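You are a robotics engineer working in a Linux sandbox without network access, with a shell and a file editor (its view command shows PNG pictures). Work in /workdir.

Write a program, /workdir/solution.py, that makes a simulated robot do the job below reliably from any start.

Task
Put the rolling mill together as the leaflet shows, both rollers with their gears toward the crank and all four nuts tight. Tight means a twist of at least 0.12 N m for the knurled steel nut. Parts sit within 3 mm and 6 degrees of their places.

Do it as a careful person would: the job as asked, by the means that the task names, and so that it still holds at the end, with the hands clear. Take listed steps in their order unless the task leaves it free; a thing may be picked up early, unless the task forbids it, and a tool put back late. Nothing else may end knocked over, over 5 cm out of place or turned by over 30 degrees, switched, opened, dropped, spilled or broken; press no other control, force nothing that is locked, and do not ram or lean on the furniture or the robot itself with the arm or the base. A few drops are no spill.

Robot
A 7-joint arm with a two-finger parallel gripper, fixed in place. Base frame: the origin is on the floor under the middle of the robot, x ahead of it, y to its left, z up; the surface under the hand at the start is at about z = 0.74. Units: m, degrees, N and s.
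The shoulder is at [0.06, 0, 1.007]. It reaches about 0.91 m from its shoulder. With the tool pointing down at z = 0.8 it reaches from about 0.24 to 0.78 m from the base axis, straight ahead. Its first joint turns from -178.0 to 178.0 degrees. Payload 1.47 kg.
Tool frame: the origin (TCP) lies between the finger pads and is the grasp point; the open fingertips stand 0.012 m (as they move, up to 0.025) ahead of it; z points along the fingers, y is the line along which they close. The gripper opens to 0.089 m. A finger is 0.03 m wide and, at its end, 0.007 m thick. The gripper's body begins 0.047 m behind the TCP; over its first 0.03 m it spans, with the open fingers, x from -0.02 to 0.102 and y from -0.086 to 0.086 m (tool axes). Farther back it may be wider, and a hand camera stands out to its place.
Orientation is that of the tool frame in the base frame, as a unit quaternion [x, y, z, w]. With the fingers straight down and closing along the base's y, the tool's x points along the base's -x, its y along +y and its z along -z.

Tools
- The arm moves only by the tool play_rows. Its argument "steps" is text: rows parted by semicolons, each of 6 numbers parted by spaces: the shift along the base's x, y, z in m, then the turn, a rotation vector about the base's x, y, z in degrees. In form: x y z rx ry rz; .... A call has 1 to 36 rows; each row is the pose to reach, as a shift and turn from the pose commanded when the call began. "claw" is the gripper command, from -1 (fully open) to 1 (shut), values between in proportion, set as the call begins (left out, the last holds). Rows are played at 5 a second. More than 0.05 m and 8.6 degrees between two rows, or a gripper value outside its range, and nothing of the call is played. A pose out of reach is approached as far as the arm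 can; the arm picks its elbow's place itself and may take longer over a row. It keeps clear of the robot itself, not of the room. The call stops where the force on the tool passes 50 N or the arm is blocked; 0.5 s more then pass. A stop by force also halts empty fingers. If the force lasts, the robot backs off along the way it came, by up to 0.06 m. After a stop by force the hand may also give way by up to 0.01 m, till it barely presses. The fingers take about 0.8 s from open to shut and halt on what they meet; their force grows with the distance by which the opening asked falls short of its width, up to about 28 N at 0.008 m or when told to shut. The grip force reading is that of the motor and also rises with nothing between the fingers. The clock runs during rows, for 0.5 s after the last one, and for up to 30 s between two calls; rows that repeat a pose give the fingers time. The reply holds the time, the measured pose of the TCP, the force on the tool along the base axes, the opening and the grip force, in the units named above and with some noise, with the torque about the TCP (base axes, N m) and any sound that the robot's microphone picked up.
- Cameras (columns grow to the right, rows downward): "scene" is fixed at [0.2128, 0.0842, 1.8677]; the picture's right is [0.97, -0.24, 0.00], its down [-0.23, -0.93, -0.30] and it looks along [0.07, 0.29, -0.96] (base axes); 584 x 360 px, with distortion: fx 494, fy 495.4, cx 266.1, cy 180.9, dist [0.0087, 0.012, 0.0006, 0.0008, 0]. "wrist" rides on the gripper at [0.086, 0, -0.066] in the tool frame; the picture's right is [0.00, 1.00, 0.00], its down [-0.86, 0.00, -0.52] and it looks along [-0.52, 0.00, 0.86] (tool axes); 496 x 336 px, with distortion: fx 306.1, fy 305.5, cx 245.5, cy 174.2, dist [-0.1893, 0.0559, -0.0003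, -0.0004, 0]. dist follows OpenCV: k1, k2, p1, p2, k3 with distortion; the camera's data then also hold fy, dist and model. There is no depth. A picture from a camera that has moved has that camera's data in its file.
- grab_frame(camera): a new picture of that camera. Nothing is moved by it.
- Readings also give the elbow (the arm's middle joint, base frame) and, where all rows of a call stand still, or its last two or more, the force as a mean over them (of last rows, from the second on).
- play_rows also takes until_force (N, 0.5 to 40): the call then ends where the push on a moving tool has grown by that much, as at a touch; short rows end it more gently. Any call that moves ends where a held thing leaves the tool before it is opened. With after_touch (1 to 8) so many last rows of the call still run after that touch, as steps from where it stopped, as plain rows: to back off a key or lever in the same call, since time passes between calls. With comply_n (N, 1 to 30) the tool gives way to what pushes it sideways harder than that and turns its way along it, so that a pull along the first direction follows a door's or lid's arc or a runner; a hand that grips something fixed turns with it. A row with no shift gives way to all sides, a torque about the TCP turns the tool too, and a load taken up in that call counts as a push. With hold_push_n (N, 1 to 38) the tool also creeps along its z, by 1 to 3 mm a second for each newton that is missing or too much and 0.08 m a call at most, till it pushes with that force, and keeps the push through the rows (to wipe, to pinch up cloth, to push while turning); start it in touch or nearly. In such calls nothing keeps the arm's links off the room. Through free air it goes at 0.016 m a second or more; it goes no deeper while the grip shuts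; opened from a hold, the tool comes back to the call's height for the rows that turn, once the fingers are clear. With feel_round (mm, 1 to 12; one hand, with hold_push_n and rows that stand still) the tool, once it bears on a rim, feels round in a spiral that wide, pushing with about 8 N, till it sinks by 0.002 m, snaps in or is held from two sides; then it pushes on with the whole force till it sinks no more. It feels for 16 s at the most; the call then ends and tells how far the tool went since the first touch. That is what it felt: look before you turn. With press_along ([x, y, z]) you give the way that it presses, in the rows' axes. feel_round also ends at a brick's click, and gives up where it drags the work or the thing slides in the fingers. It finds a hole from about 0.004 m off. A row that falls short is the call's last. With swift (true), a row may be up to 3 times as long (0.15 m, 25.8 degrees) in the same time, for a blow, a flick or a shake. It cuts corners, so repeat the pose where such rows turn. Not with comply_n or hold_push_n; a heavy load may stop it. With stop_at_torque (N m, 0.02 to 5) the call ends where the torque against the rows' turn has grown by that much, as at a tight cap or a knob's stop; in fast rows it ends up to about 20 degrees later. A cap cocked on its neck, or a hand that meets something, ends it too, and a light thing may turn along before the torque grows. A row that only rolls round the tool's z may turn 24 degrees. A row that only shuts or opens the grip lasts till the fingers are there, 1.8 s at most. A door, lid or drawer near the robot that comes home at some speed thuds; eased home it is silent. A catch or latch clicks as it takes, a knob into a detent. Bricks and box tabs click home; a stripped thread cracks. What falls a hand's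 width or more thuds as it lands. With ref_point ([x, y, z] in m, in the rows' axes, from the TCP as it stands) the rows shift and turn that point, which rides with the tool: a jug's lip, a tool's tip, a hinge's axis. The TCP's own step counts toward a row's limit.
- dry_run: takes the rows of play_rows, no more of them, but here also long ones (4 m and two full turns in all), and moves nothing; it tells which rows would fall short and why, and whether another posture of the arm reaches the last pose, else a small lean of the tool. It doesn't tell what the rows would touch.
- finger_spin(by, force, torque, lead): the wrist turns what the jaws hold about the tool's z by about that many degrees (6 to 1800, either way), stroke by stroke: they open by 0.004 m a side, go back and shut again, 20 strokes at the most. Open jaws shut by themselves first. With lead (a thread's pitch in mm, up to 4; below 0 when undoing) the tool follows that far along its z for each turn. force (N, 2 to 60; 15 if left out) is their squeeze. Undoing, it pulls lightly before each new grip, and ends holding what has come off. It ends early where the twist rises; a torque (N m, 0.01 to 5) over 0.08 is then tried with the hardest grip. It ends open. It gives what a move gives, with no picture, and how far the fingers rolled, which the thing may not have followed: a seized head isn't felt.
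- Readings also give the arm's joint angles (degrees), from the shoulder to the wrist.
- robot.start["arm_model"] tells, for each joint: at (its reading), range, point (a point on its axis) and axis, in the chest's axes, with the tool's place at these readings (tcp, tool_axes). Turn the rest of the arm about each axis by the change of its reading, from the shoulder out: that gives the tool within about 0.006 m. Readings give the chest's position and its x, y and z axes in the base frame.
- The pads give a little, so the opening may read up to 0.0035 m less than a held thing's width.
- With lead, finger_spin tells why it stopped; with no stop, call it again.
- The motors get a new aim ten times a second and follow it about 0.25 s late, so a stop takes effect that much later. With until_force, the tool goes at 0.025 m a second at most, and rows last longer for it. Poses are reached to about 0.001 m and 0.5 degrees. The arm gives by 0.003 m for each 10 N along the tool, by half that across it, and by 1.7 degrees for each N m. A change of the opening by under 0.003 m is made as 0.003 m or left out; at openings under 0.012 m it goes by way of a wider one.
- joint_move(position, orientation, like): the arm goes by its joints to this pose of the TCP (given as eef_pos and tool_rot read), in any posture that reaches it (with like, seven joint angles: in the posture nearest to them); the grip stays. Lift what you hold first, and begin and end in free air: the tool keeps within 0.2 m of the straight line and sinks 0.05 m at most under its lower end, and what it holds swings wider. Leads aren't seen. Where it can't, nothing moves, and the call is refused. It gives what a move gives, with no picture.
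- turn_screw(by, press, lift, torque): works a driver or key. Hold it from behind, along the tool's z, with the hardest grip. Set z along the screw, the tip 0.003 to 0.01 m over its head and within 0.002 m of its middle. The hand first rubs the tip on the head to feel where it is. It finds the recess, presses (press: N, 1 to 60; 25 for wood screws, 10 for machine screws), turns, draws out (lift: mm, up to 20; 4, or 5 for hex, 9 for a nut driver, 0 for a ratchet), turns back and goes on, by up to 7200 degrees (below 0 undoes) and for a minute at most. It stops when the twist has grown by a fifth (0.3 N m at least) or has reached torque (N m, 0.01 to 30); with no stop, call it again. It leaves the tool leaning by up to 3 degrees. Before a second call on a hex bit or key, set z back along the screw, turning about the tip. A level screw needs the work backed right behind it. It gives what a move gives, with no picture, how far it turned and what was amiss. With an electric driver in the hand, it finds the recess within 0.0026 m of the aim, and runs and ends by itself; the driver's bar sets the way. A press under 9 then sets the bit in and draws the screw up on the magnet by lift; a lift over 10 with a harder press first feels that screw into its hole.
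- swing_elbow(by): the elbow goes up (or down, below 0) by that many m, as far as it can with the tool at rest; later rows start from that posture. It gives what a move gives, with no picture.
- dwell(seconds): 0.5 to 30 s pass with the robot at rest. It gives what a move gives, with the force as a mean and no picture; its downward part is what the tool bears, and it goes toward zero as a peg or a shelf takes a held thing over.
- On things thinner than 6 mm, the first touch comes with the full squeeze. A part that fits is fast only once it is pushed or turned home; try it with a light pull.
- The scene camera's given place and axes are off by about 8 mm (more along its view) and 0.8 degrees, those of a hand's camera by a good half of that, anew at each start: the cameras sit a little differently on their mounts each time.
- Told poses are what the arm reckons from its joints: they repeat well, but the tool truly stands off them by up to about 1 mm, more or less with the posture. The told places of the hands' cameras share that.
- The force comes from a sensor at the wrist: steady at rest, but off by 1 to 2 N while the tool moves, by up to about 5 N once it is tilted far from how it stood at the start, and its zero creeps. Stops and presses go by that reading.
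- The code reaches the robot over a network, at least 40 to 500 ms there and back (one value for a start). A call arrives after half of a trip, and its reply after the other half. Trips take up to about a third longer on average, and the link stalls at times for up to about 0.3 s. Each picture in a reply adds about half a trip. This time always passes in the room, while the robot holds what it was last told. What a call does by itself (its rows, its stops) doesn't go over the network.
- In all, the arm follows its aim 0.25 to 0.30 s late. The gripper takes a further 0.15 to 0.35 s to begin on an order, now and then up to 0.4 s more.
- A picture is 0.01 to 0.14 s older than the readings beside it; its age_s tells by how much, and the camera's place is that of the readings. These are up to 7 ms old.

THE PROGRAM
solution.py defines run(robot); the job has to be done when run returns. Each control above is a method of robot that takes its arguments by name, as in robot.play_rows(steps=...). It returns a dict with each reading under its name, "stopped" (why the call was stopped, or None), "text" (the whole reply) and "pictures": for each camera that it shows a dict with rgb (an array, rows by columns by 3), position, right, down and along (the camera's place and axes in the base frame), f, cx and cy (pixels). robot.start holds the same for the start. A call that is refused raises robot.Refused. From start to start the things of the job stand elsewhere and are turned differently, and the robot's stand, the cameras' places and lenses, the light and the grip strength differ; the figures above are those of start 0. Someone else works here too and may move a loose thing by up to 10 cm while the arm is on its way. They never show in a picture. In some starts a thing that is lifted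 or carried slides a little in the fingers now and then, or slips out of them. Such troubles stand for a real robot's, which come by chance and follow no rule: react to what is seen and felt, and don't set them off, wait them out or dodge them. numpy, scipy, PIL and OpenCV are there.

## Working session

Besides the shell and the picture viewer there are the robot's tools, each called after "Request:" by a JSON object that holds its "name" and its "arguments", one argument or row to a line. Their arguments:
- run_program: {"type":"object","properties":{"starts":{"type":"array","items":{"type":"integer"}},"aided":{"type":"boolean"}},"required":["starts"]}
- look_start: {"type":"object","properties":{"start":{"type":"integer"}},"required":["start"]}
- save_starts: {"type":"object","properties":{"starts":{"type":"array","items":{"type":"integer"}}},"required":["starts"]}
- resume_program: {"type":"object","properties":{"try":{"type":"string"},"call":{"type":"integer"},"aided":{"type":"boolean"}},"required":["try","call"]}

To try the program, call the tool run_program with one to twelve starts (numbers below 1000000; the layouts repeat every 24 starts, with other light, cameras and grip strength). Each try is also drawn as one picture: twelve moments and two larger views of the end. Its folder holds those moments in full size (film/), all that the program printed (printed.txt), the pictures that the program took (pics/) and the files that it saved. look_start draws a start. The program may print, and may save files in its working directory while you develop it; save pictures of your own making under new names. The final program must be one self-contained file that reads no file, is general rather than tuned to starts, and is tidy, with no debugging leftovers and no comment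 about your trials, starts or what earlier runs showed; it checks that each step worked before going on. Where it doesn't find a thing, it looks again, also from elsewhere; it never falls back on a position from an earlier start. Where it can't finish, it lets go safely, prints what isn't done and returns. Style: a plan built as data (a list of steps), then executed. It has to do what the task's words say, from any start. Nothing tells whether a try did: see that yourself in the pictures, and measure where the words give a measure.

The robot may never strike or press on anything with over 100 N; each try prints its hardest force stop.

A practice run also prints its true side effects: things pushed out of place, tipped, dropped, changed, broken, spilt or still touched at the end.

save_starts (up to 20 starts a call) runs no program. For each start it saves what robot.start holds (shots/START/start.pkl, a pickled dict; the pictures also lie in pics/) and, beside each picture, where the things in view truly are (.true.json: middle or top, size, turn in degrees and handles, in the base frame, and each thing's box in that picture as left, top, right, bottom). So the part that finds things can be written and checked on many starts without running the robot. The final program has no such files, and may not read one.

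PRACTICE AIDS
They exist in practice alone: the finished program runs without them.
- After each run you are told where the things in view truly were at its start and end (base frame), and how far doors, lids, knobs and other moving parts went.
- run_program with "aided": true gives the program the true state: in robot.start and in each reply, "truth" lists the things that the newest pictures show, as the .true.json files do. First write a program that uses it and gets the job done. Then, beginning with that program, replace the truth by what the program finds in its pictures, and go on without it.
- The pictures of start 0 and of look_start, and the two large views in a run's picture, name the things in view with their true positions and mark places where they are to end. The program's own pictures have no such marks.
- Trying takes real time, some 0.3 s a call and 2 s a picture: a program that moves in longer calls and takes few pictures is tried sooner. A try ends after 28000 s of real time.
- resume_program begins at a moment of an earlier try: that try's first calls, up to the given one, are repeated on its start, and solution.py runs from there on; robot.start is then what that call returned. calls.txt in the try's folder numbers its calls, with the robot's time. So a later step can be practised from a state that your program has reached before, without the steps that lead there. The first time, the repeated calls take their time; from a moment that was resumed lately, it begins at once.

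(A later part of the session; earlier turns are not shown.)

```bash
cd /workdir && cat src/s5_arm.py src/s6_grasp.py src/s7_scout.py
```

```text
# ----------------------------------------------------------------------------- the arm

class Setback(Exception):
    """Something didn't work; it may be tried again."""


class Linkage:
    """The arm's kinematics, with its third joint kept at zero."""

    def __init__(self, start):
        model = start['arm_model']
        chest = pose_of(1000 * np.array(start['chest position']), np.array(start['chest axes']).T)
        self.told = np.array(model['at'])
        self.limits = np.array(model['range']) + (7, -7)
        self.limits[3], self.limits[5, 0] = (40, 160), 12
        self.points = carry(chest, 1000 * np.array(model['point']))
        self.axes = np.array(model['axis']) @ chest[:3, :3].T
        self.axes /= norm(self.axes, axis=1, keepdims=True)
        self.tool = chest @ pose_of(1000 * np.array(model['tcp']), Rotation.from_matrix(np.array(model['tool_axes']).T).as_matrix())
        self.shoulder = self.points[1]

    def forward(self, angles):
        """The tool's pose, and a point and the axis of each joint."""
        pose, points, axes = np.eye(4), [], []
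        for point, axis, angle in zip(self.points, self.axes, angles - self.told):
            points.append(carry(pose, point))
            axes.append(pose[:3, :3] @ axis)
            step = turn(axis, angle)
            step[:3, 3] = point - step[:3, :3] @ point
            pose = pose @ step
        return pose @ self.tool, np.array(points), np.array(axes)

    def solve(self, target):
        """Joint angles that reach the pose with room to spare, or None."""
        wrist = carry(target, -250 * Z) - self.shoulder
        if norm(wrist) > 730:
            return None
        angles = np.array([heading(wrist), 20, 0, 90, 0, 70, 0])
        angles[6] = heading(self.forward(angles)[0][:3, :3].T @ target[:3, 0])
        for _ in range(25):
            pose, points, axes = self.forward(angles)
            error = np.r_[target[:3, 3] - pose[:3, 3], 5 * rotation_vector(target @ inv(pose))]
            if norm(error) < 0.2:
                angles = (angles + 180) % 360 - 180
                return angles if ((angles > self.limits[:, 0]) & (angles < self.limits[:, 1])).all() else None
            slopes = np.r_[np.radians(np.cross(axes, pose[:3, 3] - points)).T, 5 * axes.T] * (np.arange(7) != 2)
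            change = slopes.T @ np.linalg.solve(slopes @ slopes.T + 0.02 * np.eye(6), error)
            angles = angles + change * min(1, 25 / abs(change).max())
        return None


class Arm:
    """Moves the tool and the jaws, and takes the wrist camera's pictures.

    `pose` is where the tool is; `aim`, from which rows count, is where it was told to be.
    """

    def __init__(self, robot):
        self.robot = robot
        self.linkage = Linkage(robot.start)
        self.read(robot.start)
        self.mount = inv(self.pose) @ camera_pose(robot.start['pictures']['wrist'])
        self.mounts, self.correction, self.wood = [], np.eye(4), None

    def read(self, reply):
        self.reply = reply
        self.pose = self.aim = pose_of(1000 * np.array(reply['eef_pos']), Rotation.from_quat(reply['tool_rot']).as_matrix())
        self.angles = np.array(reply['joint angles'])
        self.width = 1000 * reply['width']
        self.force = np.array(reply.get('mean force', reply['wrist_force']))

    def play(self, poses, **options):
        """Plays one row for each pose. Tells whether all were played."""
        start = self.aim
        rows = [np.r_[(pose - start)[:3, 3] / 1000, rotation_vector(pose @ inv(start))] for pose in poses]
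        self.read(self.robot.play_rows(steps=';'.join(' '.join(f'{x:.5f}' for x in row) for row in rows), **options))
        if "on the row's line" in (self.reply['stopped'] or ''):
            line = between([start] + poses, 0.1)
            self.aim = min(line, key=lambda pose: norm((pose - self.pose)[:3, 3]))
        elif not self.reply['stopped'] and 'out of reach' not in self.reply['text']:
            self.aim = poses[-1]
            return True
        return False

    def follow(self, path, step, **options):
        """Goes through the poses, `step` mm to a row at most. Tells whether it got to the last."""
        poses = between([self.aim, *path], step)
        return all(self.play(poses[k:k + 35] + poses[k:k + 35][-1:], **options) for k in range(0, len(poses), 35))

    def go(self, *path, step=20):
        if not self.follow(path, step) and (self.reply['stopped'] or norm((self.pose - path[-1])[:3, 3]) > 3):
            raise Setback('the arm was stopped: ' + (self.reply['stopped'] or 'out of reach'))

    def touches(self, pose, force, step):
        """Moves toward a pose till the push has grown by that force. Tells whether it did."""
        return not self.follow([pose], step, until_force=force)

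    def swing(self, pose, angles):
        """Goes to a pose by the joints, in the posture nearest to those angles; by rows if that is refused."""
        try:
            self.read(self.robot.joint_move(position=(pose[:3, 3] / 1000).tolist(), like=angles.tolist(),
                                            orientation=Rotation.from_matrix(pose[:3, :3]).as_quat().tolist()))
        except self.robot.Refused:
            log('  REFUSED swing', self.angles, angles, quiet=True)  #DEV
            self.go(*(self.linkage.forward(way)[0] for way in waypoints([self.angles, angles], 8)[:-1]), pose)
        if self.reply['stopped']:
            raise Setback('the arm was stopped: ' + self.reply['stopped'])
        self.aim = pose

    def set_jaws(self, opening):
        self.play([self.aim], claw=1 - opening / 44.5)

    def look(self):
        """The wrist camera's view, once the arm has come to rest."""
        self.robot.dwell(seconds=0.8)
        picture = self.robot.grab_frame(camera='wrist')['pictures']['wrist']
        view = View(picture, self.correction, self.wood)
        self.mounts.append(inv(self.pose) @ view.told)
        mounts = np.array(self.mounts)
        self.mount = pose_of(np.median(mounts[:, :3, 3], axis=0), Rotation.from_matrix(mounts[:, :3, :3]).mean().as_matrix())
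        self.pose = view.told @ inv(self.mount)
        view.hand = jaws(round(self.width)), self.pose
        view.raw = picture  #DEV
        return view


# ---------------------------------------------------------------------- choosing a grasp

SAFE_HEIGHT = 168


@dataclass(eq=False)
class Grasp:
    """The tool's pose in a part's frame, and the jaws' width when shut and when open."""
    tool: np.ndarray
    width: float
    opening: float
    cost: float
    rough: bool

    @property
    def hand(self):
        return WRIST + jaws(self.opening)


@dataclass(eq=False)
class Stance:
    """Where the tool takes or leaves a part; it comes down from `hover` by way of `via`, and goes back so."""
    part: np.ndarray
    tool: np.ndarray
    via: np.ndarray
    hover: np.ndarray
    cost: float


class Space:
    """The surfaces of things, to keep clear of."""

    def __init__(self, things):
        points = np.vstack([carry(pose, solid.cloud) for shape, pose in things for solid in shape])
        self.tree = cKDTree(points, leafsize=32, balanced_tree=False, compact_nodes=False)

    def clearance(self, shape, pose, enough=5):
        least, back = enough, inv(pose)
        middles = carry(pose, np.array([solid.frame[:3, 3] for solid in shape]))
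        for solid, middle in zip(shape, middles):
            near = self.tree.query_ball_point(middle, solid.radius + least, return_sorted=False)
            if near:
                least = min(least, solid.distance(carry(back, self.tree.data[near])).min())
            if least < 0:
                break
        return least


@functools.cache
def surface_of(kind):
    return Space([(kind.shape, np.eye(4))])


def grasps_at(kind, grip, angle, aside, deep, askew=(0, 0, 0)):
    """The sound grasps, with wide and with narrow jaws, from that side of a grip, that far off its middle and that deep."""
    tip, rough = fingertip(grip.width), grip.rough or any(askew)
    tool = grip.frame @ turn(Y, angle) @ turn(np.array(askew, float), 1) @ shift(aside, 0, deep - tip)
    held = carry(inv(tool), grip.points)[:, ::2] - (0, tip)
    held = held[(abs(held[:, 0]) < 14.5) & (held[:, 1] < -0.5) & (held[:, 1] > -32)]
    if len(held) == 0 or norm(np.ptp(held, axis=0)) < 4.5 or held[:, 1].min() > -4:
        return []
    lever = norm(carry(inv(tool), kind.middle)[::2] - (0, tip) - held.mean(0))
    cost = 12 / norm(np.ptp(held, axis=0)) + 8 / -held[:, 1].min() + (lever / 18) ** 2 + abs(aside) / 25
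    cost += 1.5 * (grip is not kind.grips[0]) + 1.5 * (grip.width > 60) + 4 * rough
    openings = min(grip.width + max(8, 0.3 * grip.width), 88), grip.width + 4.5
    return [Grasp(tool, grip.width, opening, cost + 2 * rank, rough) for rank, opening in enumerate(openings)
            if surface_of(kind).clearance(WRIST + jaws(opening), tool @ shift(0, 0, tip - fingertip(opening))) > 1]


@functools.cache
def grasps_of(kind):
    """An even spread of the ways to hold a kind of part."""
    ways = itertools.product(kind.grips, range(0, 360, 15), (0, -5, 5, -11, 11, -17, 17, -25, 25), (-8, -3, 0, 2, 4, 6, 9, 12))
    return [grasp for way in ways for grasp in grasps_at(kind, *way)]


def odd_grasps(kind, chance):
    """Rough grasps drawn by chance from between those of the even spread, for a part in a tight corner."""
    ways = chance.uniform((0, -25, -8, -8, 0, -8), (360, 25, 12, 8, 0, 8), (8000, 6))
    return [grasp for way in ways for grasp in grasps_at(kind, chance.choice(kind.grips), *way[:3], way[3:])]


@functools.cache
def hand_corners(width, opening):
    points = hull_of(jaws(width) + jaws(opening) + WRIST, np.eye(4))
    return points[ConvexHull(points).vertices]


class Site:
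    """A place where a part is taken from or put; it tells how the arm can hold the part there.

    Its role is 'source', 'stop' (on the table, on the way), 'seat' (on the mill) or 'stuck' (above its seat).
    Poses of the tool near the shunned ones cost more.
    """

    def __init__(self, role, kind, pose, space, level, linkage, shunned):
        self.role, self.kind, self.space = role, kind, space
        self.level, self.linkage, self.shunned = level, linkage, shunned
        self.poses = np.array([pose @ turn(Z, angle) for angle in range(0, 360, kind.symmetry)])
        self.guesses, self.stance = functools.cache(self.guesses), functools.cache(self.stance)

    def guesses(self, grasp):
        """A least cost for each of the part's like poses, from the tool's lean and heading alone."""
        tools = self.poses @ grasp.tool
        lean = np.degrees(np.arccos(np.clip(-tools[:, 2, 2], -1, 1)))
        outward = (tools[:, :2, 3] - self.linkage.shoulder[:2]) / norm(tools[0, :2, 3] - self.linkage.shoulder[:2])
        lowest = (tools[:, 2, :3] @ hand_corners(grasp.width, grasp.opening).T).min(1) + tools[:, 2, 3]
        costs = (lean / 35) ** 2 + 8 * tools[:, 2, 1] ** 2 + 0.3 * (1 - (tools[:, :2, 0] * outward).sum(1))
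        costs += 1.5 * (self.role == 'stop' and abs(self.poses[0, 2, 2] - self.kind.rests[0][2, 2]) > 0.1)
        allowed = (lean < 92) & (lowest > self.level + 1.4) & (not (grasp.rough and self.role == 'seat'))
        return np.where(allowed, costs, np.inf)

    def stance(self, grasp):
        """The best stance for a grasp, or None."""
        best, guesses = None, self.guesses(grasp)
        for k in np.argsort(guesses):
            if guesses[k] >= (best.cost - 0.1 if best else np.inf):
                break
            stance = self.try_stance(grasp, self.poses[k], guesses[k])
            if stance and (not best or stance.cost < best.cost):
                best = stance
        return best

    def try_stance(self, grasp, part, cost):
        for drop in range(0, 28, 3) if self.role == 'seat' and self.kind.slides else (0,):
            tool = shift(0, 0, drop) @ part @ grasp.tool
            room = self.space.clearance(grasp.hand, tool)
            if room > (1.5 if self.role == 'seat' else 0.8):
                break
        else:
            return None
        angles = self.posture(tool)
        if angles is None:
            return None
        cost += drop / 12 + max(abs(angles[6]) - 140, 0) / 30 + max(30 - angles[5], 0) / 20
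        cost += 2 * sum(norm((tool - other)[:3, 3]) < 25 and norm(rotation_vector(tool @ inv(other))) < 10 for other in self.shunned)
        rise = self.level + SAFE_HEIGHT - min(hull_of(grasp.hand, tool)[:, 2].min(), hull_of(self.kind.shape, part)[:, 2].min() + drop)
        for rank, (via, hover) in enumerate(self.ways_out(tool, rise)):
            if self.posture(via @ tool) is not None and self.posture(hover @ tool) is not None:
                least = self.room_along(grasp, part, tool, between([np.eye(4), via], 8) + between([via, hover], 15))
                if least > 0.8:
                    return Stance(part, tool, via @ tool, hover @ tool, cost + 3 * max(1 - min(room, least) / 4, 0) + min(rank, 1))
        return None

    def ways_out(self, tool, rise):
        """Pairs of shifts for the tool, first to a point on the way and then to its hover; the plainest first."""
        ways, pulls = [min(60, rise) * Z], [0]
        if self.role == 'source':
            ways += [-length * tool[:3, 2] + 5 * Z for length in (55, 110)]
            ways += [length * np.cross(tool[:3, 1], Z) + 8 * Z for length in (-30, 30, -60, 60)]
            ways += [length * tool[:3, 1] + 28 * Z for length in (-40, 40)]
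            pulls += [0.07 * (self.linkage.shoulder - tool[:3, 3])[:2]]
        return [(shift(way), shift(way[:2] + pull, rise)) for pull in pulls for way in ways]

    def posture(self, tool):
        """Joint angles for a pose, or None where there are none or the forearm would come too near to something."""
        angles = self.linkage.solve(tool)
        if angles is None:
            return None
        joints = self.linkage.forward(angles)[1]
        forearm = np.linspace(joints[3], joints[5], 8)
        return angles if min(*self.space.tree.query(forearm, distance_upper_bound=76)[0], forearm[-1, 2] - self.level) > 75 else None

    def room_along(self, grasp, part, tool, steps):
        """The least room that the hand has on its way out; none if the part itself would catch."""
        least = np.inf
        snug = min(self.space.clearance(self.kind.shape, shift(0, 0, 8) @ part) - 0.5, 1)
        for step in steps:
            least = min(least, self.space.clearance(grasp.hand, step @ tool))
            if least < 0.8 or surface_of(self.kind).clearance(jaws(grasp.opening), grasp.tool @ inv(tool) @ step @ tool, 1) < 0.5:
                return 0
            if self.role == 'source' and self.space.clearance(self.kind.shape, step @ part, 2) < snug:
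                return 0
        return least


def transfer(source, target, grasps, limit):
    """The cheapest of the grasps, under a limit, that suits both sites: (cost, grasp), or None."""
    bounds = [grasp.cost + source.guesses(grasp).min() + target.guesses(grasp).min() for grasp in grasps]
    best = None
    for k in np.argsort(bounds):
        if bounds[k] >= limit - 0.3:
            break
        if source.stance(grasps[k]) and target.stance(grasps[k]):
            cost = grasps[k].cost + source.stance(grasps[k]).cost + target.stance(grasps[k]).cost
            if cost < limit:
                best, limit = (cost, grasps[k]), cost
    return best


def cheapest(source, targets, limit, grasps=None):
    """Of targets given with their onward costs, the best to go to: (whole cost, target, grasp), or None."""
    moves = [(onward + found[0], target, found[1]) for onward, target in targets
             if (found := transfer(source, target, grasps or grasps_of(source.kind), limit))]
    return min(moves, key=lambda move: move[0], default=None)


# ------------------------------------------------------------------------ looking round

MILL_VIEWS = [(135, 260, 0), (90, 200, 0), (90, 260, 31), (30, 260, 0), (-30, 260, 0), (-90, 260, 31), (-90, 200, 0), (-135, 260, 0)]
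BENCH_VIEWS = [(0, -130), (210, -130), (420, -130), (420, 110), (210, 110), (0, 110), (-210, 110), (-420, 110), (-420, -130), (-210, -130)]
TABLE_GUESS = 740


def spot_mill(view):
    """The mill's pose as a single view shows it, or None."""
    masked = view.blind | grown(view.silhouette(*view.hand), 12)
    best = LIKELY, None
    for play, area, middle in blobs(view, 'green', masked)[:3]:
        spot = shift(view.on_level(middle, TABLE_GUESS + BASE_TOP) - BASE_TOP * Z)
        if 0.55 < area / max(view.silhouette(MILL_BASE, spot).sum(), 1) < 2:
            found = match(view, {'green': MILL_BASE}, [spot @ turn(Z, yaw) for yaw in range(0, 360, 6)], play, masked)
            best = max(best, found, key=lambda pair: pair[0])
    log('spot_mill', best[0])  #DEV
    return best[1]


class Scout:
    """Carries the hand from place to place over the bench, and finds what lies there."""

    def __init__(self, robot):
        self.robot, self.arm = robot, Arm(robot)
        self.bench, self.load = None, None

    def space(self, but=None):
        return Space(self.bench.things(but) + [(TRAY, self.bench.mill)])

    def room(self, space, tool):
        """How far the hand, with its load, would be from the things, and how high over the table."""
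        pieces = [(jaws(89) + WRIST, tool)] + ([(self.load.kind.shape, tool @ self.load.pose)] if self.load else [])
        return (min(space.clearance(*piece, 20) for piece in pieces),
                min(hull_of(*piece)[:, 2].min() for piece in pieces) - self.bench.level)

    def travel(self, goal, opening=None):
        """Swings the tool to a pose by its joints, drawn up as far as the mill and the leaflet need."""
        linkage, space = self.arm.linkage, Space(self.bench.built())
        start, end = self.arm.angles, linkage.solve(goal)
        if end is None:
            raise Setback('a pose is out of reach')
        needed = np.minimum(self.room(space, linkage.forward(start)[0]), self.room(space, goal)).clip(max=(20, SAFE_HEIGHT)) - 3
        for raised in (0, 3, 6, 10, 15, 22, 30):
            lift = raised * np.array([0, -1, 0, 0, 0, 1, 0])
            corners = [start, start + lift, end + lift, end]
            if all((self.room(space, linkage.forward(angles)[0]) >= needed).all() for angles in waypoints(corners, 4)):
                if opening and abs(opening - self.arm.width) > 1:
                    self.arm.set_jaws(opening)
                for angles in waypoints(corners, np.array([40] * 6 + [360]))[:-1]:
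                    self.arm.swing(linkage.forward(angles)[0], angles)
                self.arm.swing(goal, end)
                log('travel', raised, 'J', self.arm.angles, 'dJ %.0f' % abs(self.arm.angles - end).max(), 'err', show(inv(goal) @ self.arm.pose), quiet=True)  #DEV
                return
        raise Setback('there is no clear way for the hand')

    def look_at(self, point, ways):
        """A view of the point in the first feasible way (heading, distance, tilt of the tool), or None."""
        space = Space(self.bench.built())
        for yaw, distance, tilt in ways:
            axes = turn(Z, yaw) @ turn(Y, -tilt) @ turn(X, 180)
            camera = axes @ self.arm.mount
            tool = shift(point - distance * camera[:3, 2] - camera[:3, 3]) @ axes
            if self.arm.linkage.solve(tool) is not None and (np.array(self.room(space, tool)) > (15, SAFE_HEIGHT - 3)).all():
                self.travel(tool, 89)
                return self.arm.look()
        return None

    def look_down(self, point, distance, yaw=None):
        """A view of the point from as straight above as the arm can get."""
        outward = heading(point - self.arm.linkage.shoulder)
        yaws = [outward if yaw is None else yaw, outward, outward + 60, outward - 60]
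        return self.look_at(point, [(yaw, distance, tilt) for tilt in (31, 40, 20, 50, 10, 60, 70) for yaw in yaws])

    def look_round(self, point):
        """Slanting views of the point from up to four sides."""
        outward = heading(point - self.arm.linkage.shoulder)
        views = [self.look_at(point, [(outward + yaw, distance, tilt) for tilt in (0, 10) for distance in (220, 250, 290)])
                 for yaw in (-135, -45, 45, 135)]
        for view in views: view and picture(view, 'round', [(SPRING.shape, shift(point))])  #DEV
        return [view for view in views if view]

    def find_mill(self):
        """Finds the mill, first roughly and then from all round, which also tells how the wrist camera sits."""
        arm, home = self.arm, self.arm.angles
        for swing in (0, -30, 30, -60, 60):
            if swing:
                angles = home + swing * np.eye(7)[0]
                arm.swing(arm.linkage.forward(angles)[0], angles)
            mill = spot_mill(View(self.robot.grab_frame(camera='scene')['pictures']['scene']))
            mill = spot_mill(arm.look()) if mill is None else mill
            if mill is not None:
                self.bench = Bench(mill)
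                view = self.look_down(mill[:3, 3], 360)
                mill = view and spot_mill(view)
                if mill is not None:
                    break
        else:
            raise Setback('the mill is not to be seen')
        arm.wood = wood_colour(view.rgb)
        self.bench = Bench(fit(view, MILL, mill, 'xyc', (8, 5, 3), colour='green')[0])
        mill = self.bench.mill
        views = [self.look_at(carry(mill, np.array([10, 0, 200 - distance / 2])), [(heading(mill[:3, 1]) + yaw, distance, tilt)])
                 for yaw, distance, tilt in MILL_VIEWS]
        self.views = [view for view in views if view]
        (mill,), _ = calibrate(self.views, [(MILL_BASE, mill)], (30, 20, 12, 8), 'green')
        (mill,), share = calibrate(self.views, [(MILL, mill)], (6, 4, 3, 2, 1.5))
        self.bench, arm.correction = Bench(mill), inv(self.views[0].told) @ self.views[0].pose
        log('mill', show(mill), 'share %.2f' % share, 'views', len(self.views), 'mount', show(arm.correction))  #DEV
        if share < 0.4:
            raise Setback('the pictures of the mill do not agree')

    def sweep(self, offset=(0, 0)):
        points = [carry(self.bench.mill, np.r_[np.add(place, offset), 0]) for place in BENCH_VIEWS]
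        views = [self.look_down(point, 330, heading(self.bench.mill[:3, 1])) for point in points]
        return [view for view in views if view]

    def survey(self):
        """Finds the leaflet and the parts, and makes the mill's pose finer with the help of their edges."""
        views = self.sweep()
        for final in (False, True):
            if not self.bench.find_leaflet(views):
                raise Setback('the leaflet is not to be seen')
            for view in views + self.views:
                self.bench.update(view)
            if not final:
                crisp = [part.thing for part in self.bench.loose if part.kind in (TALL_BEARING, LOW_BEARING, CAP, BRIDGE)]
                poses, share = calibrate(views + self.views, [(MILL, self.bench.mill)] + crisp, (3, 2, 1.5, 1.5))
                self.bench, self.arm.correction = Bench(poses[0]), inv(views[0].told) @ views[0].pose
        log('mill', show(self.bench.mill), 'share %.2f' % share, 'views', len(views), 'mount', show(self.arm.correction))  #DEV
        log('parts', [sum(part.kind is kind for part in self.bench.loose) for kind in KINDS])  #DEV
```

```bash
cd /workdir && cat src/s8_fitter.py src/s9_plan.py
```

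```text
# ------------------------------------------------------------------------ fitting parts

FAIR_COST = 12.5
SEARCH = np.vstack([circle(0, 1), circle(0.4, 5), circle(0.8, 8), circle(1.3, 10), circle(1.9, 12)])
WIGGLES = [0] * 6 + [0.35, -0.35, 0] * 10


@dataclass(eq=False)
class Move:
    """One carry of a part, from where it lies to its seat or to a stop on the table."""
    part: Part
    source: Site
    target: Site
    grasp: Grasp


class Planner(Scout):
    """Chooses which part to move, where to and how to hold it."""

    def __init__(self, robot):
        super().__init__(robot)
        self.chance, self.shunned = np.random.default_rng(0), []

    def site(self, role, kind, pose, space):
        return Site(role, kind, pose, space, self.bench.level, self.arm.linkage, self.shunned)

    def candidates(self, kind):
        """The loose parts of a kind, each freshly seen; sweeps the bench again when they run out."""
        bench, tried = self.bench, []
        for offset in (None, (0, 0), (-100, 60)):
            for view in self.sweep(offset) if offset else []:
                bench.update(view)
            for _ in range(8):
                parts = [part for part in bench.loose if part.kind is kind and all(norm(part.middle - point) > 6 for point in tried)]
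                if not parts:
                    break
                point = min(parts, key=lambda part: norm(part.middle - bench.mill[:3, 3]) - 300 * part.score).middle
                view = self.look_down(point, 290)
                if view:
                    bench.update(view)
                tried.append(point)
                for part in [part for part in bench.loose if part.kind is kind and norm(part.middle - point) < 6]:
                    if view and len(bench.rests(kind)) > 1:
                        bench.tell_rest(part, [view] + self.look_round(part.middle))
                    yield part

    def free_spot(self, space):
        """The place on the table that best combines room round it with easy reach."""
        spots = carry(self.bench.mill, np.array(list(itertools.product(range(-330, 451, 15), range(-185, 101, 15), [0]))))
        room = space.tree.query(spots)[0]
        reach = norm((spots - self.arm.linkage.shoulder)[:, :2], axis=1)
        return spots[(np.minimum(room, 100) - abs(reach - 470) / 5).argmax()]

    def stops(self, kind, space):
        """Sites for each way in which a part can rest on a free spot."""
        spot, sites = self.free_spot(space), []
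        for rest in self.bench.rests(kind) + kind.tipped * (kind in self.bench.upset):
            part = self.bench.lay(kind, rest, spot)
            sites += [self.site('stop', kind, part.turned(yaw), space) for yaw in range(0, part.period, 45)]
        return sites

    def move_toward(self, part, place):
        """The move that brings a part to its place, or to a stop on the way there; or None."""
        space = self.space(but=part)
        source = self.site('source', part.kind, part.pose, space)
        frontier = [(0, self.site('seat', part.kind, place, space))]
        stops, targets = self.stops(part.kind, space), []
        for _ in range(3):
            if found := cheapest(source, frontier, FAIR_COST):
                return Move(part, source, *found[1:])
            targets += frontier
            onward = {stop: cheapest(stop, frontier, FAIR_COST) for stop in stops}
            frontier = [(found[0], stop) for stop, found in onward.items() if found]
            stops = [stop for stop in stops if not onward[stop]]
        found = cheapest(source, targets + frontier, 3 * FAIR_COST)
        return found and Move(part, source, *found[1:])

    def move_aside(self, part, grasps, role='source'):
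        """The move that brings a part to a free spot with one of those grasps, or None."""
        space = self.space(but=part)
        if norm(self.free_spot(space) - part.middle) < 40:
            return None
        source = self.site(role, part.kind, part.pose, space)
        found = cheapest(source, [(0, stop) for stop in self.stops(part.kind, space)], 4 * FAIR_COST, grasps)
        return found and Move(part, source, *found[1:])

    def moves(self, kind, place):
        """Moves that help to get a part of that kind to its place, or None for each that fails; the plainest first."""
        for part in self.candidates(kind):
            yield self.move_toward(part, place)
            for _ in range(4):
                yield self.move_aside(part, odd_grasps(kind, self.chance))
            for other in sorted(self.bench.loose, key=lambda other: norm(other.middle - part.middle)):
                if 0 < norm(other.middle - part.middle) < 130:
                    yield self.move_aside(other, grasps_of(other.kind))


class Fitter(Planner):
    """Takes parts from the table and fits them. Its load is a part with its pose in the tool's frame."""

    def __init__(self, robot):
        super().__init__(robot)
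        self.handled, self.grasp, self.held_width, self.gripped = None, None, 0, None
        self.centres, self.way_out, self.in_doubt = [], [], False

    def approach(self, part, stance, grasp):
        """Brings the open jaws round a part, with a last look at it on the way down."""
        arm, bench, kind = self.arm, self.bench, part.kind
        self.shunned.append(stance.tool)
        self.travel(stance.hover, grasp.opening)
        self.way_out = [stance.via, stance.hover]
        if arm.touches(stance.via, 10, 5):
            raise Setback(f'something is in the way to the {kind.name}')
        view, tool = arm.look(), stance.tool
        masked = covered(view, bench.things(but=part))
        if agreement(view, kind.patches, part.pose, masked)[1] > 0.6:
            seen = bench.settle(view, part, masked, play=12)
            log(' low look', seen.middle - part.middle, 'score %.2f' % seen.score, quiet=True)  #DEV
            picture(view, 'low', [seen.thing])  #DEV
            if seen.score < 0.3 or norm(seen.middle - part.middle) > 6:
                raise Setback(f'the {kind.name} is not where it was')
            tool = seen.pose @ inv(part.pose) @ tool
        self.way_out.insert(0, between([tool, stance.via], 14)[0])
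        if arm.touches(self.way_out[0], 8, 5) or arm.touches(tool, 5, 2.5) and norm((arm.pose - tool)[:3, 3]) > 2:
            raise Setback(f'something is in the way of the {kind.name}')

    def take(self, move):
        """Grips the part for a move, measures how it sits in the jaws and lifts it."""
        arm, part, grasp, stance = self.arm, move.part, move.grasp, move.source.stance(move.grasp)
        kind = self.handled = part.kind
        log(kind.name, 'at', carry(inv(self.bench.mill), part.middle).round(), 'tilt %.0f' % angle_between(part.pose[:3, 2], Z), 'direct' if move.target.role == 'seat' else 'RELOCATE(%.0f)' % angle_between(move.target.poses[0, :3, 2], Z), 'w%d/%d' % (grasp.width, grasp.opening), 'lean %.0f/%.0f' % tuple(angle_between(-site.stance(grasp).tool[:3, 2], Z) for site in (move.source, move.target)), quiet=True)  #DEV
        self.approach(part, stance, grasp)
        arm.set_jaws(0)
        arm.play([arm.aim])
        if not -4.5 - 9 * grasp.rough < arm.width - grasp.width < 1.5 + 6 * grasp.rough:
            arm.set_jaws(grasp.opening)
            raise Setback(f'the jaws did not get the {kind.name}')
        view = arm.look()
        pose = arm.pose @ shift(0, np.median(self.centres or 0), 0) @ inv(grasp.tool)
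        pose[2, 3] = stance.part[2, 3]
        if kind in (TALL_BEARING, LOW_BEARING, CAP) and grasp.width < 30 and not grasp.rough:
            pose, share = fit(view, kind.shape, pose, 'xy', (6, 4, 3, 2, 1.5), turn(Z, heading(arm.pose[:3, 1])), kind.colour, [view.hand])
            self.centres.append((inv(arm.pose) @ pose @ grasp.tool)[1, 3])
        elif not grasp.rough:
            pose, share = fit(view, kind.shape, pose, 'y', (6, 4, 3, 2, 1.5), turn(Z, heading(arm.pose[:3, 1])), kind.colour, [view.hand])
        log(' gripped w %.1f' % arm.width, 'F', arm.force, 'in hand', show(inv(arm.pose) @ pose @ grasp.tool)[:3], 'share %.2f' % (0 if grasp.rough else share), quiet=True)  #DEV
        picture(view, 'grip', [(kind.shape, pose)])  #DEV
        self.load, self.grasp, self.held_width = Part(kind, inv(arm.pose) @ pose), grasp, arm.width
        self.gripped = self.seen_in_hand(view)
        self.bench.loose = [other for other in self.bench.loose if other is not part]
        arm.go(shift(0, 0, 4) @ arm.aim, self.way_out[0], step=4)
        dev_chaos(self)  #DEV
        self.rise()

    def rise(self):
        """Takes the tool back up by the way that it came down."""
        path = [pose for pose in self.way_out if pose[2, 3] > self.arm.aim[2, 3] + 1]
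        if path:
            self.arm.go(*path)
        self.way_out = []

    def seen_in_hand(self, view):
        """The load as a view shows it, with its pose in the tool's frame."""
        kind, tool = self.load.kind, self.arm.pose
        sight = carry(tool, self.load.middle) - view.pose[:3, 3]
        axes = pose_of(axes=Rotation.align_vectors([tool[:3, 1], sight], [Y, Z], [np.inf, 1])[0].as_matrix())
        pose, _ = fit(view, kind.shape, tool @ self.load.pose, 'xb', (8, 6, 4, 3, 2, 1.5), axes, None, [view.hand])
        return Part(kind, inv(tool) @ pose)

    def holds(self):
        return self.arm.width > self.held_width - 5 - 8 * self.grasp.rough

    def check_hold(self, view=None):
        """Makes sure that the load is in the jaws and, given a view, that it has not slid far."""
        if not self.holds():
            raise Setback(f'the {self.load.kind.name} slipped out of the jaws')
        if view:
            seen = self.seen_in_hand(view)
            log(' over: w %.1f' % self.arm.width, 'slid', seen.middle - self.gripped.middle, 'turn %.1f' % show(seen.pose @ inv(self.gripped.pose))[4], quiet=True)  #DEV
            if norm(seen.middle - self.gripped.middle) > 3.5 or norm(rotation_vector(seen.pose @ inv(self.gripped.pose))) > 12:
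                raise Setback(f'the {self.load.kind.name} slid in the jaws')

    def lower(self, place, entry):
        """Lets the load down to a place, over a guide that it meets `entry` mm higher, feeling its way.

        Where it catches, it is tried a little aside: the way that the guide pushes it, or else all round.
        """
        arm, name, near = self.arm, self.load.kind.name, min(7, entry / 2)
        centre, offset, wiggle, lowest = 0 * Z, 0 * Z, 0, np.inf

        def tool_at(height):
            return shift(offset + height * Z) @ pose_of(place[:3, 3]) @ turn(Z, wiggle) @ pose_of(axes=place[:3, :3]) @ inv(self.load.pose)

        if arm.touches(tool_at(entry + 2.5), 8, 5):
            raise Setback(f'something is in the way of the {name}')
        unloaded, height = arm.force, entry + 2.5
        for _ in range(3 * len(SEARCH)):
            depth, force, step = (4, 8, 4) if 8 < height < entry - 16 else (max(entry - 18 if height > 8 else 0, 3) - 5, 5, 1.5)
            touched = arm.touches(tool_at(depth), force, step)
            self.check_hold()
            height, push = (arm.pose - tool_at(0))[2, 3], (arm.force - unloaded) * (1, 1, 0)
            log('  lower', 'touch' if touched else 'free', 'h %.1f' % height, 'entry %.0f' % entry, 'F', arm.force - unloaded, 'aim', offset[:2], 'off', (arm.pose - tool_at(0))[:2, 3] + offset[:2], quiet=True)  #DEV
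            if height < 1.5:
                return
            if touched or height > depth + 3:
                if height < lowest - 3:
                    tries, centre, lowest = zip(SEARCH if height > near else SEARCH[:6], WIGGLES), offset, height
                aside, wiggle = next(tries, (None, 0))
                if aside is None:
                    break
                if norm(push) > 1.5:
                    centre, aside = np.clip(offset + push * min(0.45, 1.2 / norm(push)), -3, 3), aside / 4
                offset, height = centre + aside, height + 2
                arm.go(tool_at(height))
        if height > near:
            raise Setback(f'the {name} does not go down to its seat')

    def centre_roller(self):
        """Brings the held roller midway between the bearings, which it feels with the ends of its barrel."""
        arm, axis = self.arm, self.bench.mill[:3, 0]
        start, ends = shift(0, 0, 1.5 + (arm.pose - arm.aim)[2, 3].clip(0)) @ arm.aim, []
        for side in (1, -1):
            arm.go(start, step=2)
            arm.touches(shift(5.5 * side * axis) @ start, 4, 0.5)
            ends.append((arm.pose - start)[:3, 3] @ axis)
        log('  roller ends', np.array(ends), quiet=True)  #DEV
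        middle = shift(np.mean(ends) * axis) @ start
        arm.go(middle, step=2)
        arm.touches(shift(0, 0, -3) @ middle, 5, 1)

    def let_go(self):
        self.arm.set_jaws(self.grasp.opening)
        self.load = None
        self.arm.go(shift(0, 0, 15) @ self.arm.aim, step=5)
        self.rise()

    def set_down(self, stance):
        """Lowers the load till it meets the table, and leaves it there."""
        kind = self.load.kind
        self.travel(stance.hover)
        self.way_out = [stance.hover]
        self.arm.touches(shift(0, 0, 20) @ stance.tool, 8, 5)
        self.arm.touches(shift(0, 0, -1) @ stance.tool, 4, 2.5)
        log('  set down h %.1f' % (self.arm.pose - stance.tool)[2, 3], quiet=True)  #DEV
        self.let_go()
        self.bench.loose.append(Part(kind, stance.part))

    def put_on(self, stance, entry):
        """Lowers the load onto the mill, aimed by a last look at both, and leaves it there."""
        arm, bench, kind = self.arm, self.bench, self.load.kind
        drop = (stance.tool @ inv(self.grasp.tool) - stance.part)[2, 3]
        self.shunned.append(stance.tool)
        self.travel(stance.hover)
        view = arm.look()
        self.check_hold(view)
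        others = [view.hand, (kind.shape, arm.pose @ self.load.pose)] + [part.thing for part in bench.fitted]
        mill, share = fit(view, MILL, bench.mill, 'xy', (3, 2, 1.5), others=others)
        log(' mill seen', (mill - bench.mill)[:2, 3], 'share %.2f' % share, quiet=True)  #DEV
        picture(view, 'over', [(kind.shape, arm.pose @ self.load.pose), (MILL, bench.mill)])  #DEV
        place = shift((mill - bench.mill)[:2, 3].clip(-1.5, 1.5) * ramp(share, 0.4, 0.7), drop) @ stance.part
        seat = place @ inv(self.load.pose)
        self.way_out = [shift(0, 0, (stance.hover - seat)[2, 3]) @ seat]
        arm.go(shift(0, 0, min(entry - drop + 20, (stance.hover - seat)[2, 3])) @ seat)
        self.in_doubt = True
        self.lower(place, entry - drop)
        if kind is ROLLER:
            self.centre_roller()
        self.let_go()

    def fetch(self, part):
        """Takes a loose part of the same kind so that it can go to that part's place; gives the stance there."""
        for _ in range(7):
            move = next(filter(None, self.moves(part.kind, part.pose)), None)
            if move is None:
                break
            self.take(move)
            if move.target.role == 'seat':
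                return move.target.stance(move.grasp)
            self.set_down(move.target.stance(move.grasp))
        raise Setback(f'there is no {part.kind.name} that the hand can bring to its place')

    def seated(self, part, entry):
        """Whether the part is to be seen at its place on the mill. One that is stuck above it is taken off again."""
        height = self.bench.height_of(part, entry, self.look_round(part.middle))
        if height:
            move = self.move_aside(Part(part.kind, shift(0, 0, height) @ part.pose), grasps_of(part.kind), 'stuck')
            if move is None:
                raise Setback(f'the {part.kind.name} is stuck above its place')
            self.take(move)
            self.set_down(move.target.stance(move.grasp))
        self.in_doubt = False
        return height == 0

    def fit_part(self, kind, place, entry):
        """Brings a part to its place on the mill; it meets its guide with its origin at the height `entry`."""
        part, entry, self.handled = Part(kind, self.bench.mill @ place), entry - place[2, 3], kind
        if not (self.in_doubt and self.seated(part, entry)):
            self.put_on(self.fetch(part), entry)
            if not self.seated(part, entry):
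                raise Setback(f'the {kind.name} did not end in its place')
        self.bench.fitted.append(part)

    def feel_nut(self, tool):
        """The tool's pose right over a nut, found by how the jaws are pushed as they close on it; None if there is none."""
        arm = self.arm
        for roll in (90, 0):
            for _ in range(3):
                arm.go(tool @ turn(Z, roll))
                unloaded, axis = arm.force, arm.aim[:3, 1]
                before = arm.pose  #DEV
                arm.set_jaws(12)
                arm.play([arm.aim] * 3)
                push, width = (arm.force - unloaded) @ axis, arm.width
                log('  feel nut', roll, 'push %.1f' % push, 'moved %.2f' % ((arm.pose - before)[:3, 3] @ axis), 'off %.2f' % ((arm.pose - arm.aim)[:3, 3] @ axis), 'w %.1f' % width, quiet=True)  #DEV
                arm.set_jaws(32)
                if width < 17:
                    return None
                tool = shift(0.2 * push * axis) @ tool
                if abs(push) < 2:
                    break
        return tool

    def screw_on(self, place):
        """Sets a nut on its post, unless it is there already, and spins it down till the twist rises."""
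        arm, bench = self.arm, self.bench
        if norm((inv(bench.mill) @ bench.fitted[-1].pose - place)[:2, 3]) > 1:
            self.fit_part(NUT, place, POST_TOP)
        nut = bench.fitted[-1]
        outward = heading(nut.middle - arm.linkage.shoulder)
        tool = shift(carry(nut.pose, (NUT_LENGTH - 12 + fingertip(21)) * Z)) @ turn(Z, outward) @ turn(X, 180)
        self.way_out = [shift(0, 0, 40) @ tool]
        self.travel(self.way_out[0], 32)
        arm.go(shift(0, 0, 16) @ tool)
        tool = None if arm.touches(tool, 5, 2) else self.feel_nut(tool)
        if tool is None:
            bench.fitted.pop()
            self.in_doubt = True
            raise Setback('the jaws do not get the nut on its post')
        arm.go(tool)
        for _ in range(10):
            arm.read(self.robot.finger_spin(by=1800, force=15, torque=NUT_TWIST, lead=NUT_PITCH))
            log('  spin', arm.reply['fingers rolled'], 'dz %.1f' % (arm.pose - tool)[2, 3], 'w %.1f' % arm.width, arm.reply['text'].split('\n')[-1], quiet=True)  #DEV
            if arm.reply['stopped']:
                break
        tight = 'rose to the torque' in arm.reply['text']
        nut.pose[2, 3] = bench.level + BRIDGE_TOP + 3 * (not tight)
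        arm.set_jaws(32)
        arm.go(shift(0, 0, 15) @ arm.aim, step=5)
        self.rise()
        if not tight or bench.height_of(nut, 8, self.look_round(nut.middle)) != 0:
            raise Setback('the nut is not tight on the bridge')

    def recover(self):
        """Gets the hand back up, sets down what it still holds, and looks for what it lost."""
        arm, bench = self.arm, self.bench
        arm.play([arm.aim] * 3)
        if bench is None:
            return
        bench.upset.add(self.handled)
        if self.load: picture(arm.look(), 'trouble', [(self.load.kind.shape, arm.pose @ self.load.pose)])  #DEV
        self.way_out = self.way_out or [shift(0, 0, SAFE_HEIGHT - self.room(self.space(), arm.pose)[1]) @ arm.aim]
        self.rise()
        if self.load and not self.holds():
            self.load = None
            for view in self.sweep():
                bench.update(view)
        elif self.load:
            stances = list(filter(None, (stop.stance(self.grasp) for stop in self.stops(self.load.kind, self.space()))))
            if not stances:
                raise Setback(f'there is no room to set the {self.load.kind.name} down')
            self.set_down(min(stances, key=lambda stance: stance.cost))

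    def give_up(self):
        """Leaves what the hand holds on a free spot or, failing that, on whatever is under it."""
        with contextlib.suppress(Setback, self.robot.Refused):
            self.recover()
        if self.load:
            self.way_out = [shift(0, 0, 30) @ self.arm.aim]
            with contextlib.suppress(Setback, self.robot.Refused):
                self.arm.touches(shift(0, 0, -SAFE_HEIGHT - 100) @ self.arm.aim, 5, 4)
                self.let_go()


# ----------------------------------------------------------------------------- the plan

SIDES = (-45, 45)
ATTEMPTS = 8

PLAN = [
    ('find the mill', Fitter.find_mill),
    ('find the parts', Fitter.survey),
    *[('fit a tall bearing', Fitter.fit_part, TALL_BEARING, shift(x, 0, BASE_TOP), POST_TOP) for x in SIDES],
    ('lay in the lower roller', Fitter.fit_part, ROLLER, shift(0, 0, 50) @ LYING, 68),
    *[('fit a spring', Fitter.fit_part, SPRING, shift(x, y, 50), POST_TOP) for x, y in POSTS],
    *[('fit a low bearing', Fitter.fit_part, LOW_BEARING, shift(x, 0, 70), POST_TOP) for x in SIDES],
    ('lay in the upper roller', Fitter.fit_part, ROLLER, shift(0, 0, 86) @ LYING, 104),
    *[('fit a bearing cap', Fitter.fit_part, CAP, shift(x, 0, 86), POST_TOP) for x in SIDES],
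    ('fit the bridge', Fitter.fit_part, BRIDGE, shift(0, 0, 104), POST_TOP),
    *[('screw on a nut', Fitter.screw_on, shift(x, y, 125)) for x, y in POSTS],
    *[('fit a small gear', Fitter.fit_part, SMALL_GEAR, shift(x, 0, BRIDGE_TOP), 142) for x in SIDES],
    ('fit the large gear', Fitter.fit_part, LARGE_GEAR, shift(0, 0, BRIDGE_TOP), 128),
]


def run(robot):
    robot = dev_robot(robot)  #DEV
    fitter = Fitter(robot)
    for number, (name, action, *details) in enumerate(PLAN):
        if dev_step(fitter, number, name):  #DEV
            continue  #DEV
        for attempt in range(ATTEMPTS):
            try:
                if attempt:
                    fitter.recover()
                action(fitter, *details)
                break
            except (Setback, robot.Refused) as setback:
                print(f'Trying to {name}: {setback}.')
                log('  SETBACK', setback, quiet=True)  #DEV
        else:
            fitter.give_up()
            print('Not done:', '; '.join(step[0] for step in PLAN[number:]) + '.')
            return
    print('The rolling mill is together.')
```

View /workdir/v/a.png

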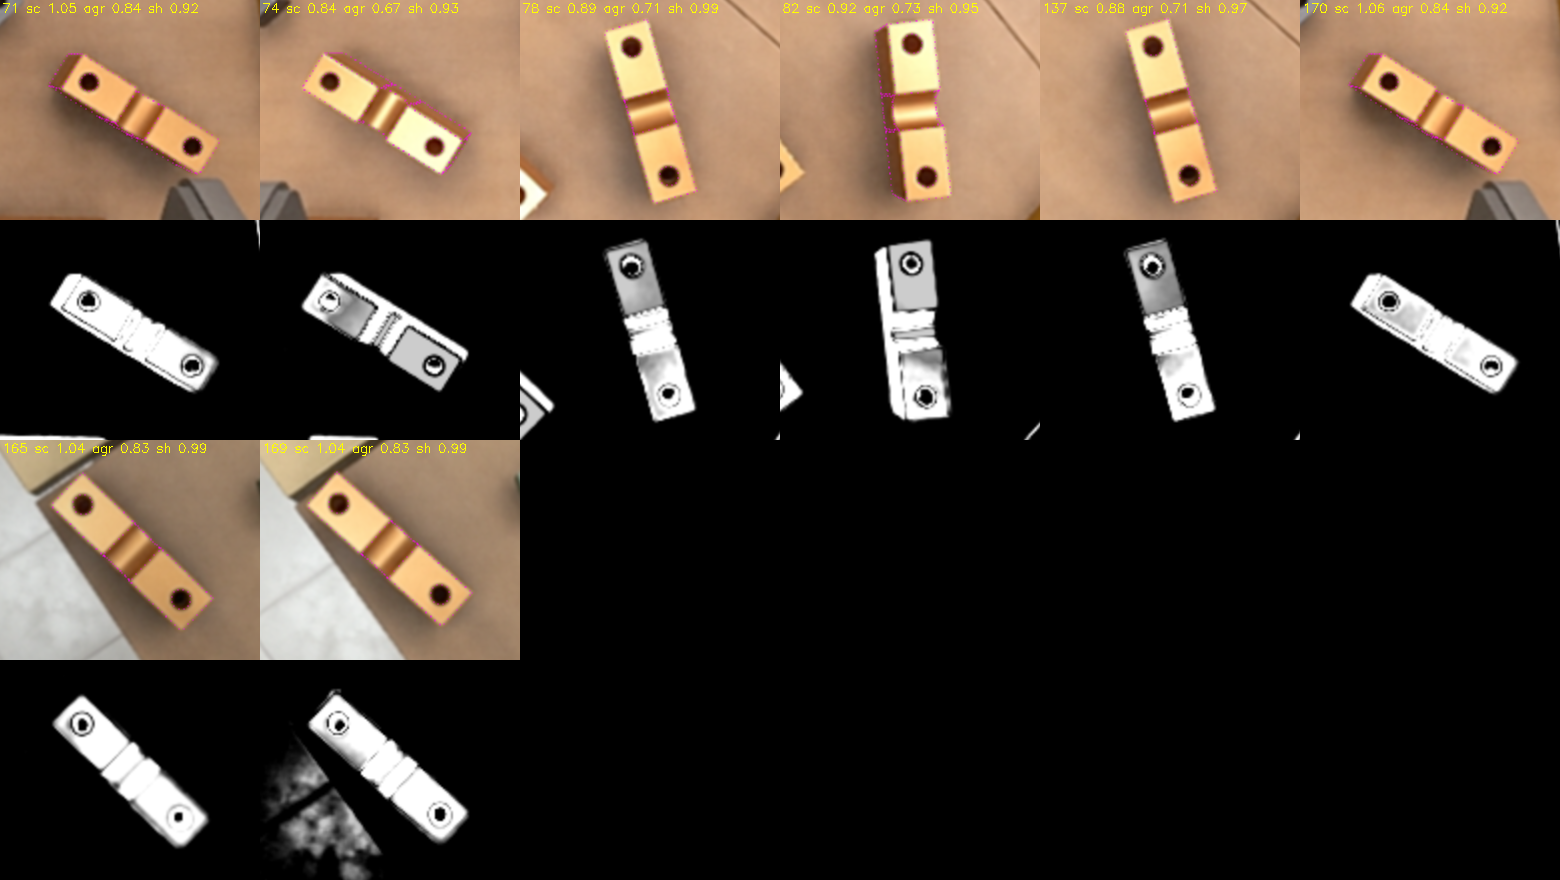

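```bash
cd /workdir && cat src/devtools.py; cat t42.py; cat sm.py
```

```text
import pickle, base64, time, os
np.set_printoptions(precision=2, suppress=True, linewidth=200)
_T0 = time.time(); _STEP = [0, 0]; _LOG = []
def log(*a, quiet=False):
    line = ' '.join(str(x) for x in a)
    with open('log.txt', 'a') as f: f.write(line + '\n')
    if not quiet: print(line)
def show(T): return np.r_[T[:3, 3], rotation_vector(T)]
def picture(view, tag, items):
    _STEP[1] += 1
    name = 'dbg_%02d_%03d_%s' % (_STEP[0], _STEP[1], tag)
    log('   pic', name, quiet=True)
    with open('views.pkl', 'ab') as f:
        pickle.dump((name, {**view.raw, 'rgb': cv2.imencode('.png', np.asarray(view.raw['rgb']))[1]}, view.pose, view.hand[1], _F[0].arm.width, _F[0].arm.wood, [([i for i, k in enumerate(KINDS) if k.shape is sh], T) for sh, T in items], _dump(_F[0])), f)
def _part(p): return p and (KINDS.index(p.kind), p.pose, p.score, p.sharpness)
def _unpart(t): return t and Part(KINDS[t[0]], *t[1:])
def _dump(f):
    b = f.bench
    return dict(mill=b.mill, sheet=b.fixtures[1][1] if len(b.fixtures) > 1 else None, loose=[_part(p) for p in b.loose], fitted=[_part(p) for p in b.fitted],
                load=_part(f.load), centres=getattr(f, 'centres', None), mounts=f.arm.mounts, mount=f.arm.mount, correction=f.arm.correction, wood=f.arm.wood)
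def _restore(f, d):
    f.bench = b = Bench(d['mill'])
    if d['sheet'] is not None: b.fixtures += [(SHEET, d['sheet']), (SHEET_FOOT, d['sheet'] @ turn(X, SHEET_LEAN))]
    b.loose = [_unpart(t) for t in d['loose']]; b.fitted = [_unpart(t) for t in d['fitted']]; f.load = _unpart(d['load'])
    f.centres = list(d.get('centres') or [])
    f.arm.mounts, f.arm.mount, f.arm.correction, f.arm.wood = list(d['mounts']), d['mount'], d['correction'], d['wood']
_F = [None]; _CALLS = [0]
class _Counting:
    def __init__(self, robot): self._r = robot; self.Refused = robot.Refused; self.start = robot.start
    def __getattr__(self, name):
        fn = getattr(self._r, name)
        def call(**k):
            _CALLS[0] += 1
            if _CALLS[0] > 4500 or time.time() - _T0 > 4200: log('WATCHDOG', _CALLS[0], time.time() - _T0); raise SystemExit
            r = fn(**k)
            if r.get('stopped') and 'as much as was asked' not in r['stopped'] and 'rose to the torque' not in r['stopped'] or 'sound' in r.get('text', ''): log('      !', _CALLS[0], name, r.get('stopped'), [l for l in r['text'].split('\n') if 'sound' in l], quiet=True)
            return r
        return call
def dev_robot(robot):
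    robot = _Counting(robot)
    if RESUME:
        robot.start = {**RESUME['start'], **{k: v for k, v in robot._r.play_rows(steps='0 0 0 0 0 0').items() if k != 'pictures'}}
        _CALLS[0] = RESUME['calls'] + 1
    return robot
def dev_step(f, number, name):
    _F[0] = f; _STEP[0] = number
    if RESUME and number < RESUME['step']: return True
    if RESUME and number == RESUME['step']: _restore(f, RESUME['state'])
    if STOP_AT is not None and number >= STOP_AT: return True
    log('== step', number, name, 'call', _CALLS[0], 'clock', f.arm.reply['clock'], 'real %.0f' % (time.time() - _T0), quiet=True)
    if f.bench:
        start = {k: v for k, v in f.robot.start.items() if k in ('arm_model', 'chest position', 'chest axes')}
        start['pictures'] = {'wrist': {k: v for k, v in f.robot.start['pictures']['wrist'].items() if k != 'rgb'}}
        with open('states.pkl', 'ab') as o: pickle.dump(dict(step=number, calls=_CALLS[0], state=_dump(f), start=start), o)
    return False
_RNG = [None]
def dev_chaos(f):
    if not CHAOS: return
    arm = f.arm
    if _RNG[0] is None: _RNG[0] = np.random.default_rng(int(abs(f.bench.mill[0, 3]) * 100) + CHAOS_SEED)
    rng = _RNG[0]
    if rng.random() > CHAOS.get(f.load.kind.name, CHAOS['*']) or len(f.way_out) < 2: return
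    hover = f.way_out[-1]; f.way_out = f.way_out[:-1]; f.rise(); f.way_out = [hover]
    tilt = np.r_[rng.normal(0, 10, 2), 0] * (rng.random() < 0.6); m = carry(arm.pose, f.load.middle)
    arm.go(shift(0, 0, rng.uniform(0, 40)) @ shift(m) @ turn(tilt, 1) @ shift(-m) @ arm.aim)
    arm.play([shift(0, 0, 4 * k) @ arm.aim for k in range(1, 6)], claw=1 - min(f.grasp.width + 6, 89) / 44.5)
    arm.set_jaws(0)
    raise Setback('DEV drop')
from t21 import *
import collections
run='runs/021_start53';f=fitter_of(run,8);b=f.bench;b.upset.add(SPRING)
p=[p for p in b.loose if p.kind is SPRING][0];print((inv(b.mill)@p.pose)[:3,2],norm((p.middle-f.arm.linkage.shoulder)[:2]))
sp=f.space(but=p);src=f.site('source',SPRING,p.pose,sp);C=collections.Counter()
for g in grasps_of(SPRING):
    gs=src.guesses(g)
    for k in np.flatnonzero(np.isfinite(gs)):
        tool=src.poses[k]@g.tool;lean=round(angle_between(-tool[:3,2],Z)/15)*15
        if abs(tool[2,1])>.3: continue
        why='room' if sp.clearance(g.hand,tool)<=.8 else 'ik' if f.arm.linkage.solve(tool) is None else 'forearm' if src.posture(tool) is None else 'ok' if src.try_stance(g,src.poses[k],0) else 'way'
        C[(lean,int(np.sign((inv(b.mill)@tool)[1,2])),why)]+=1
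print(sorted(C.items()))
"""sm.py run... : terse list of the unusual events in the logs"""
import sys,re
for run in sys.argv[1:]:
    print('##',run);step='';n=0;what=''
    for l in open(run+'/log.txt').read().splitlines()+['== end']:
        l=re.sub(r'\s+',' ',l).strip()
        if l.startswith('lower touch'): n+=1;last=l.split(' F ')[0];continue
        if l.startswith('lower'): continue
        if n>=8: print(' ',step,what,'touches',n,last)
        n=0
        if l.startswith('=='): step=l.split()[2] if len(l.split())>2 else '';continue
        if ' at [' in l:
            what=l.split(' at ')[0]
            if 'RELOCATE' in l or 'w80' in l: print(' ',step,l)
        elif l.startswith('over:'):
            v=[float(x) for x in re.findall(r'-?\d+\.\d*',l)]
            if max(map(abs,v[1:4]))>0.8 or abs(v[4])>(8 if what in('nut','spring') else 3): print(' ',step,what,l)
        elif l.startswith('low look'):
            v=[float(x) for x in re.findall(r'-?\d+\.\d*',l)]
            if max(map(abs,v[:2]))>2 or v[3]<.55: print(' ',step,what,l)
        elif l.startswith(('SETBACK','!','set down')): print(' ',step,what,l[:170])
```

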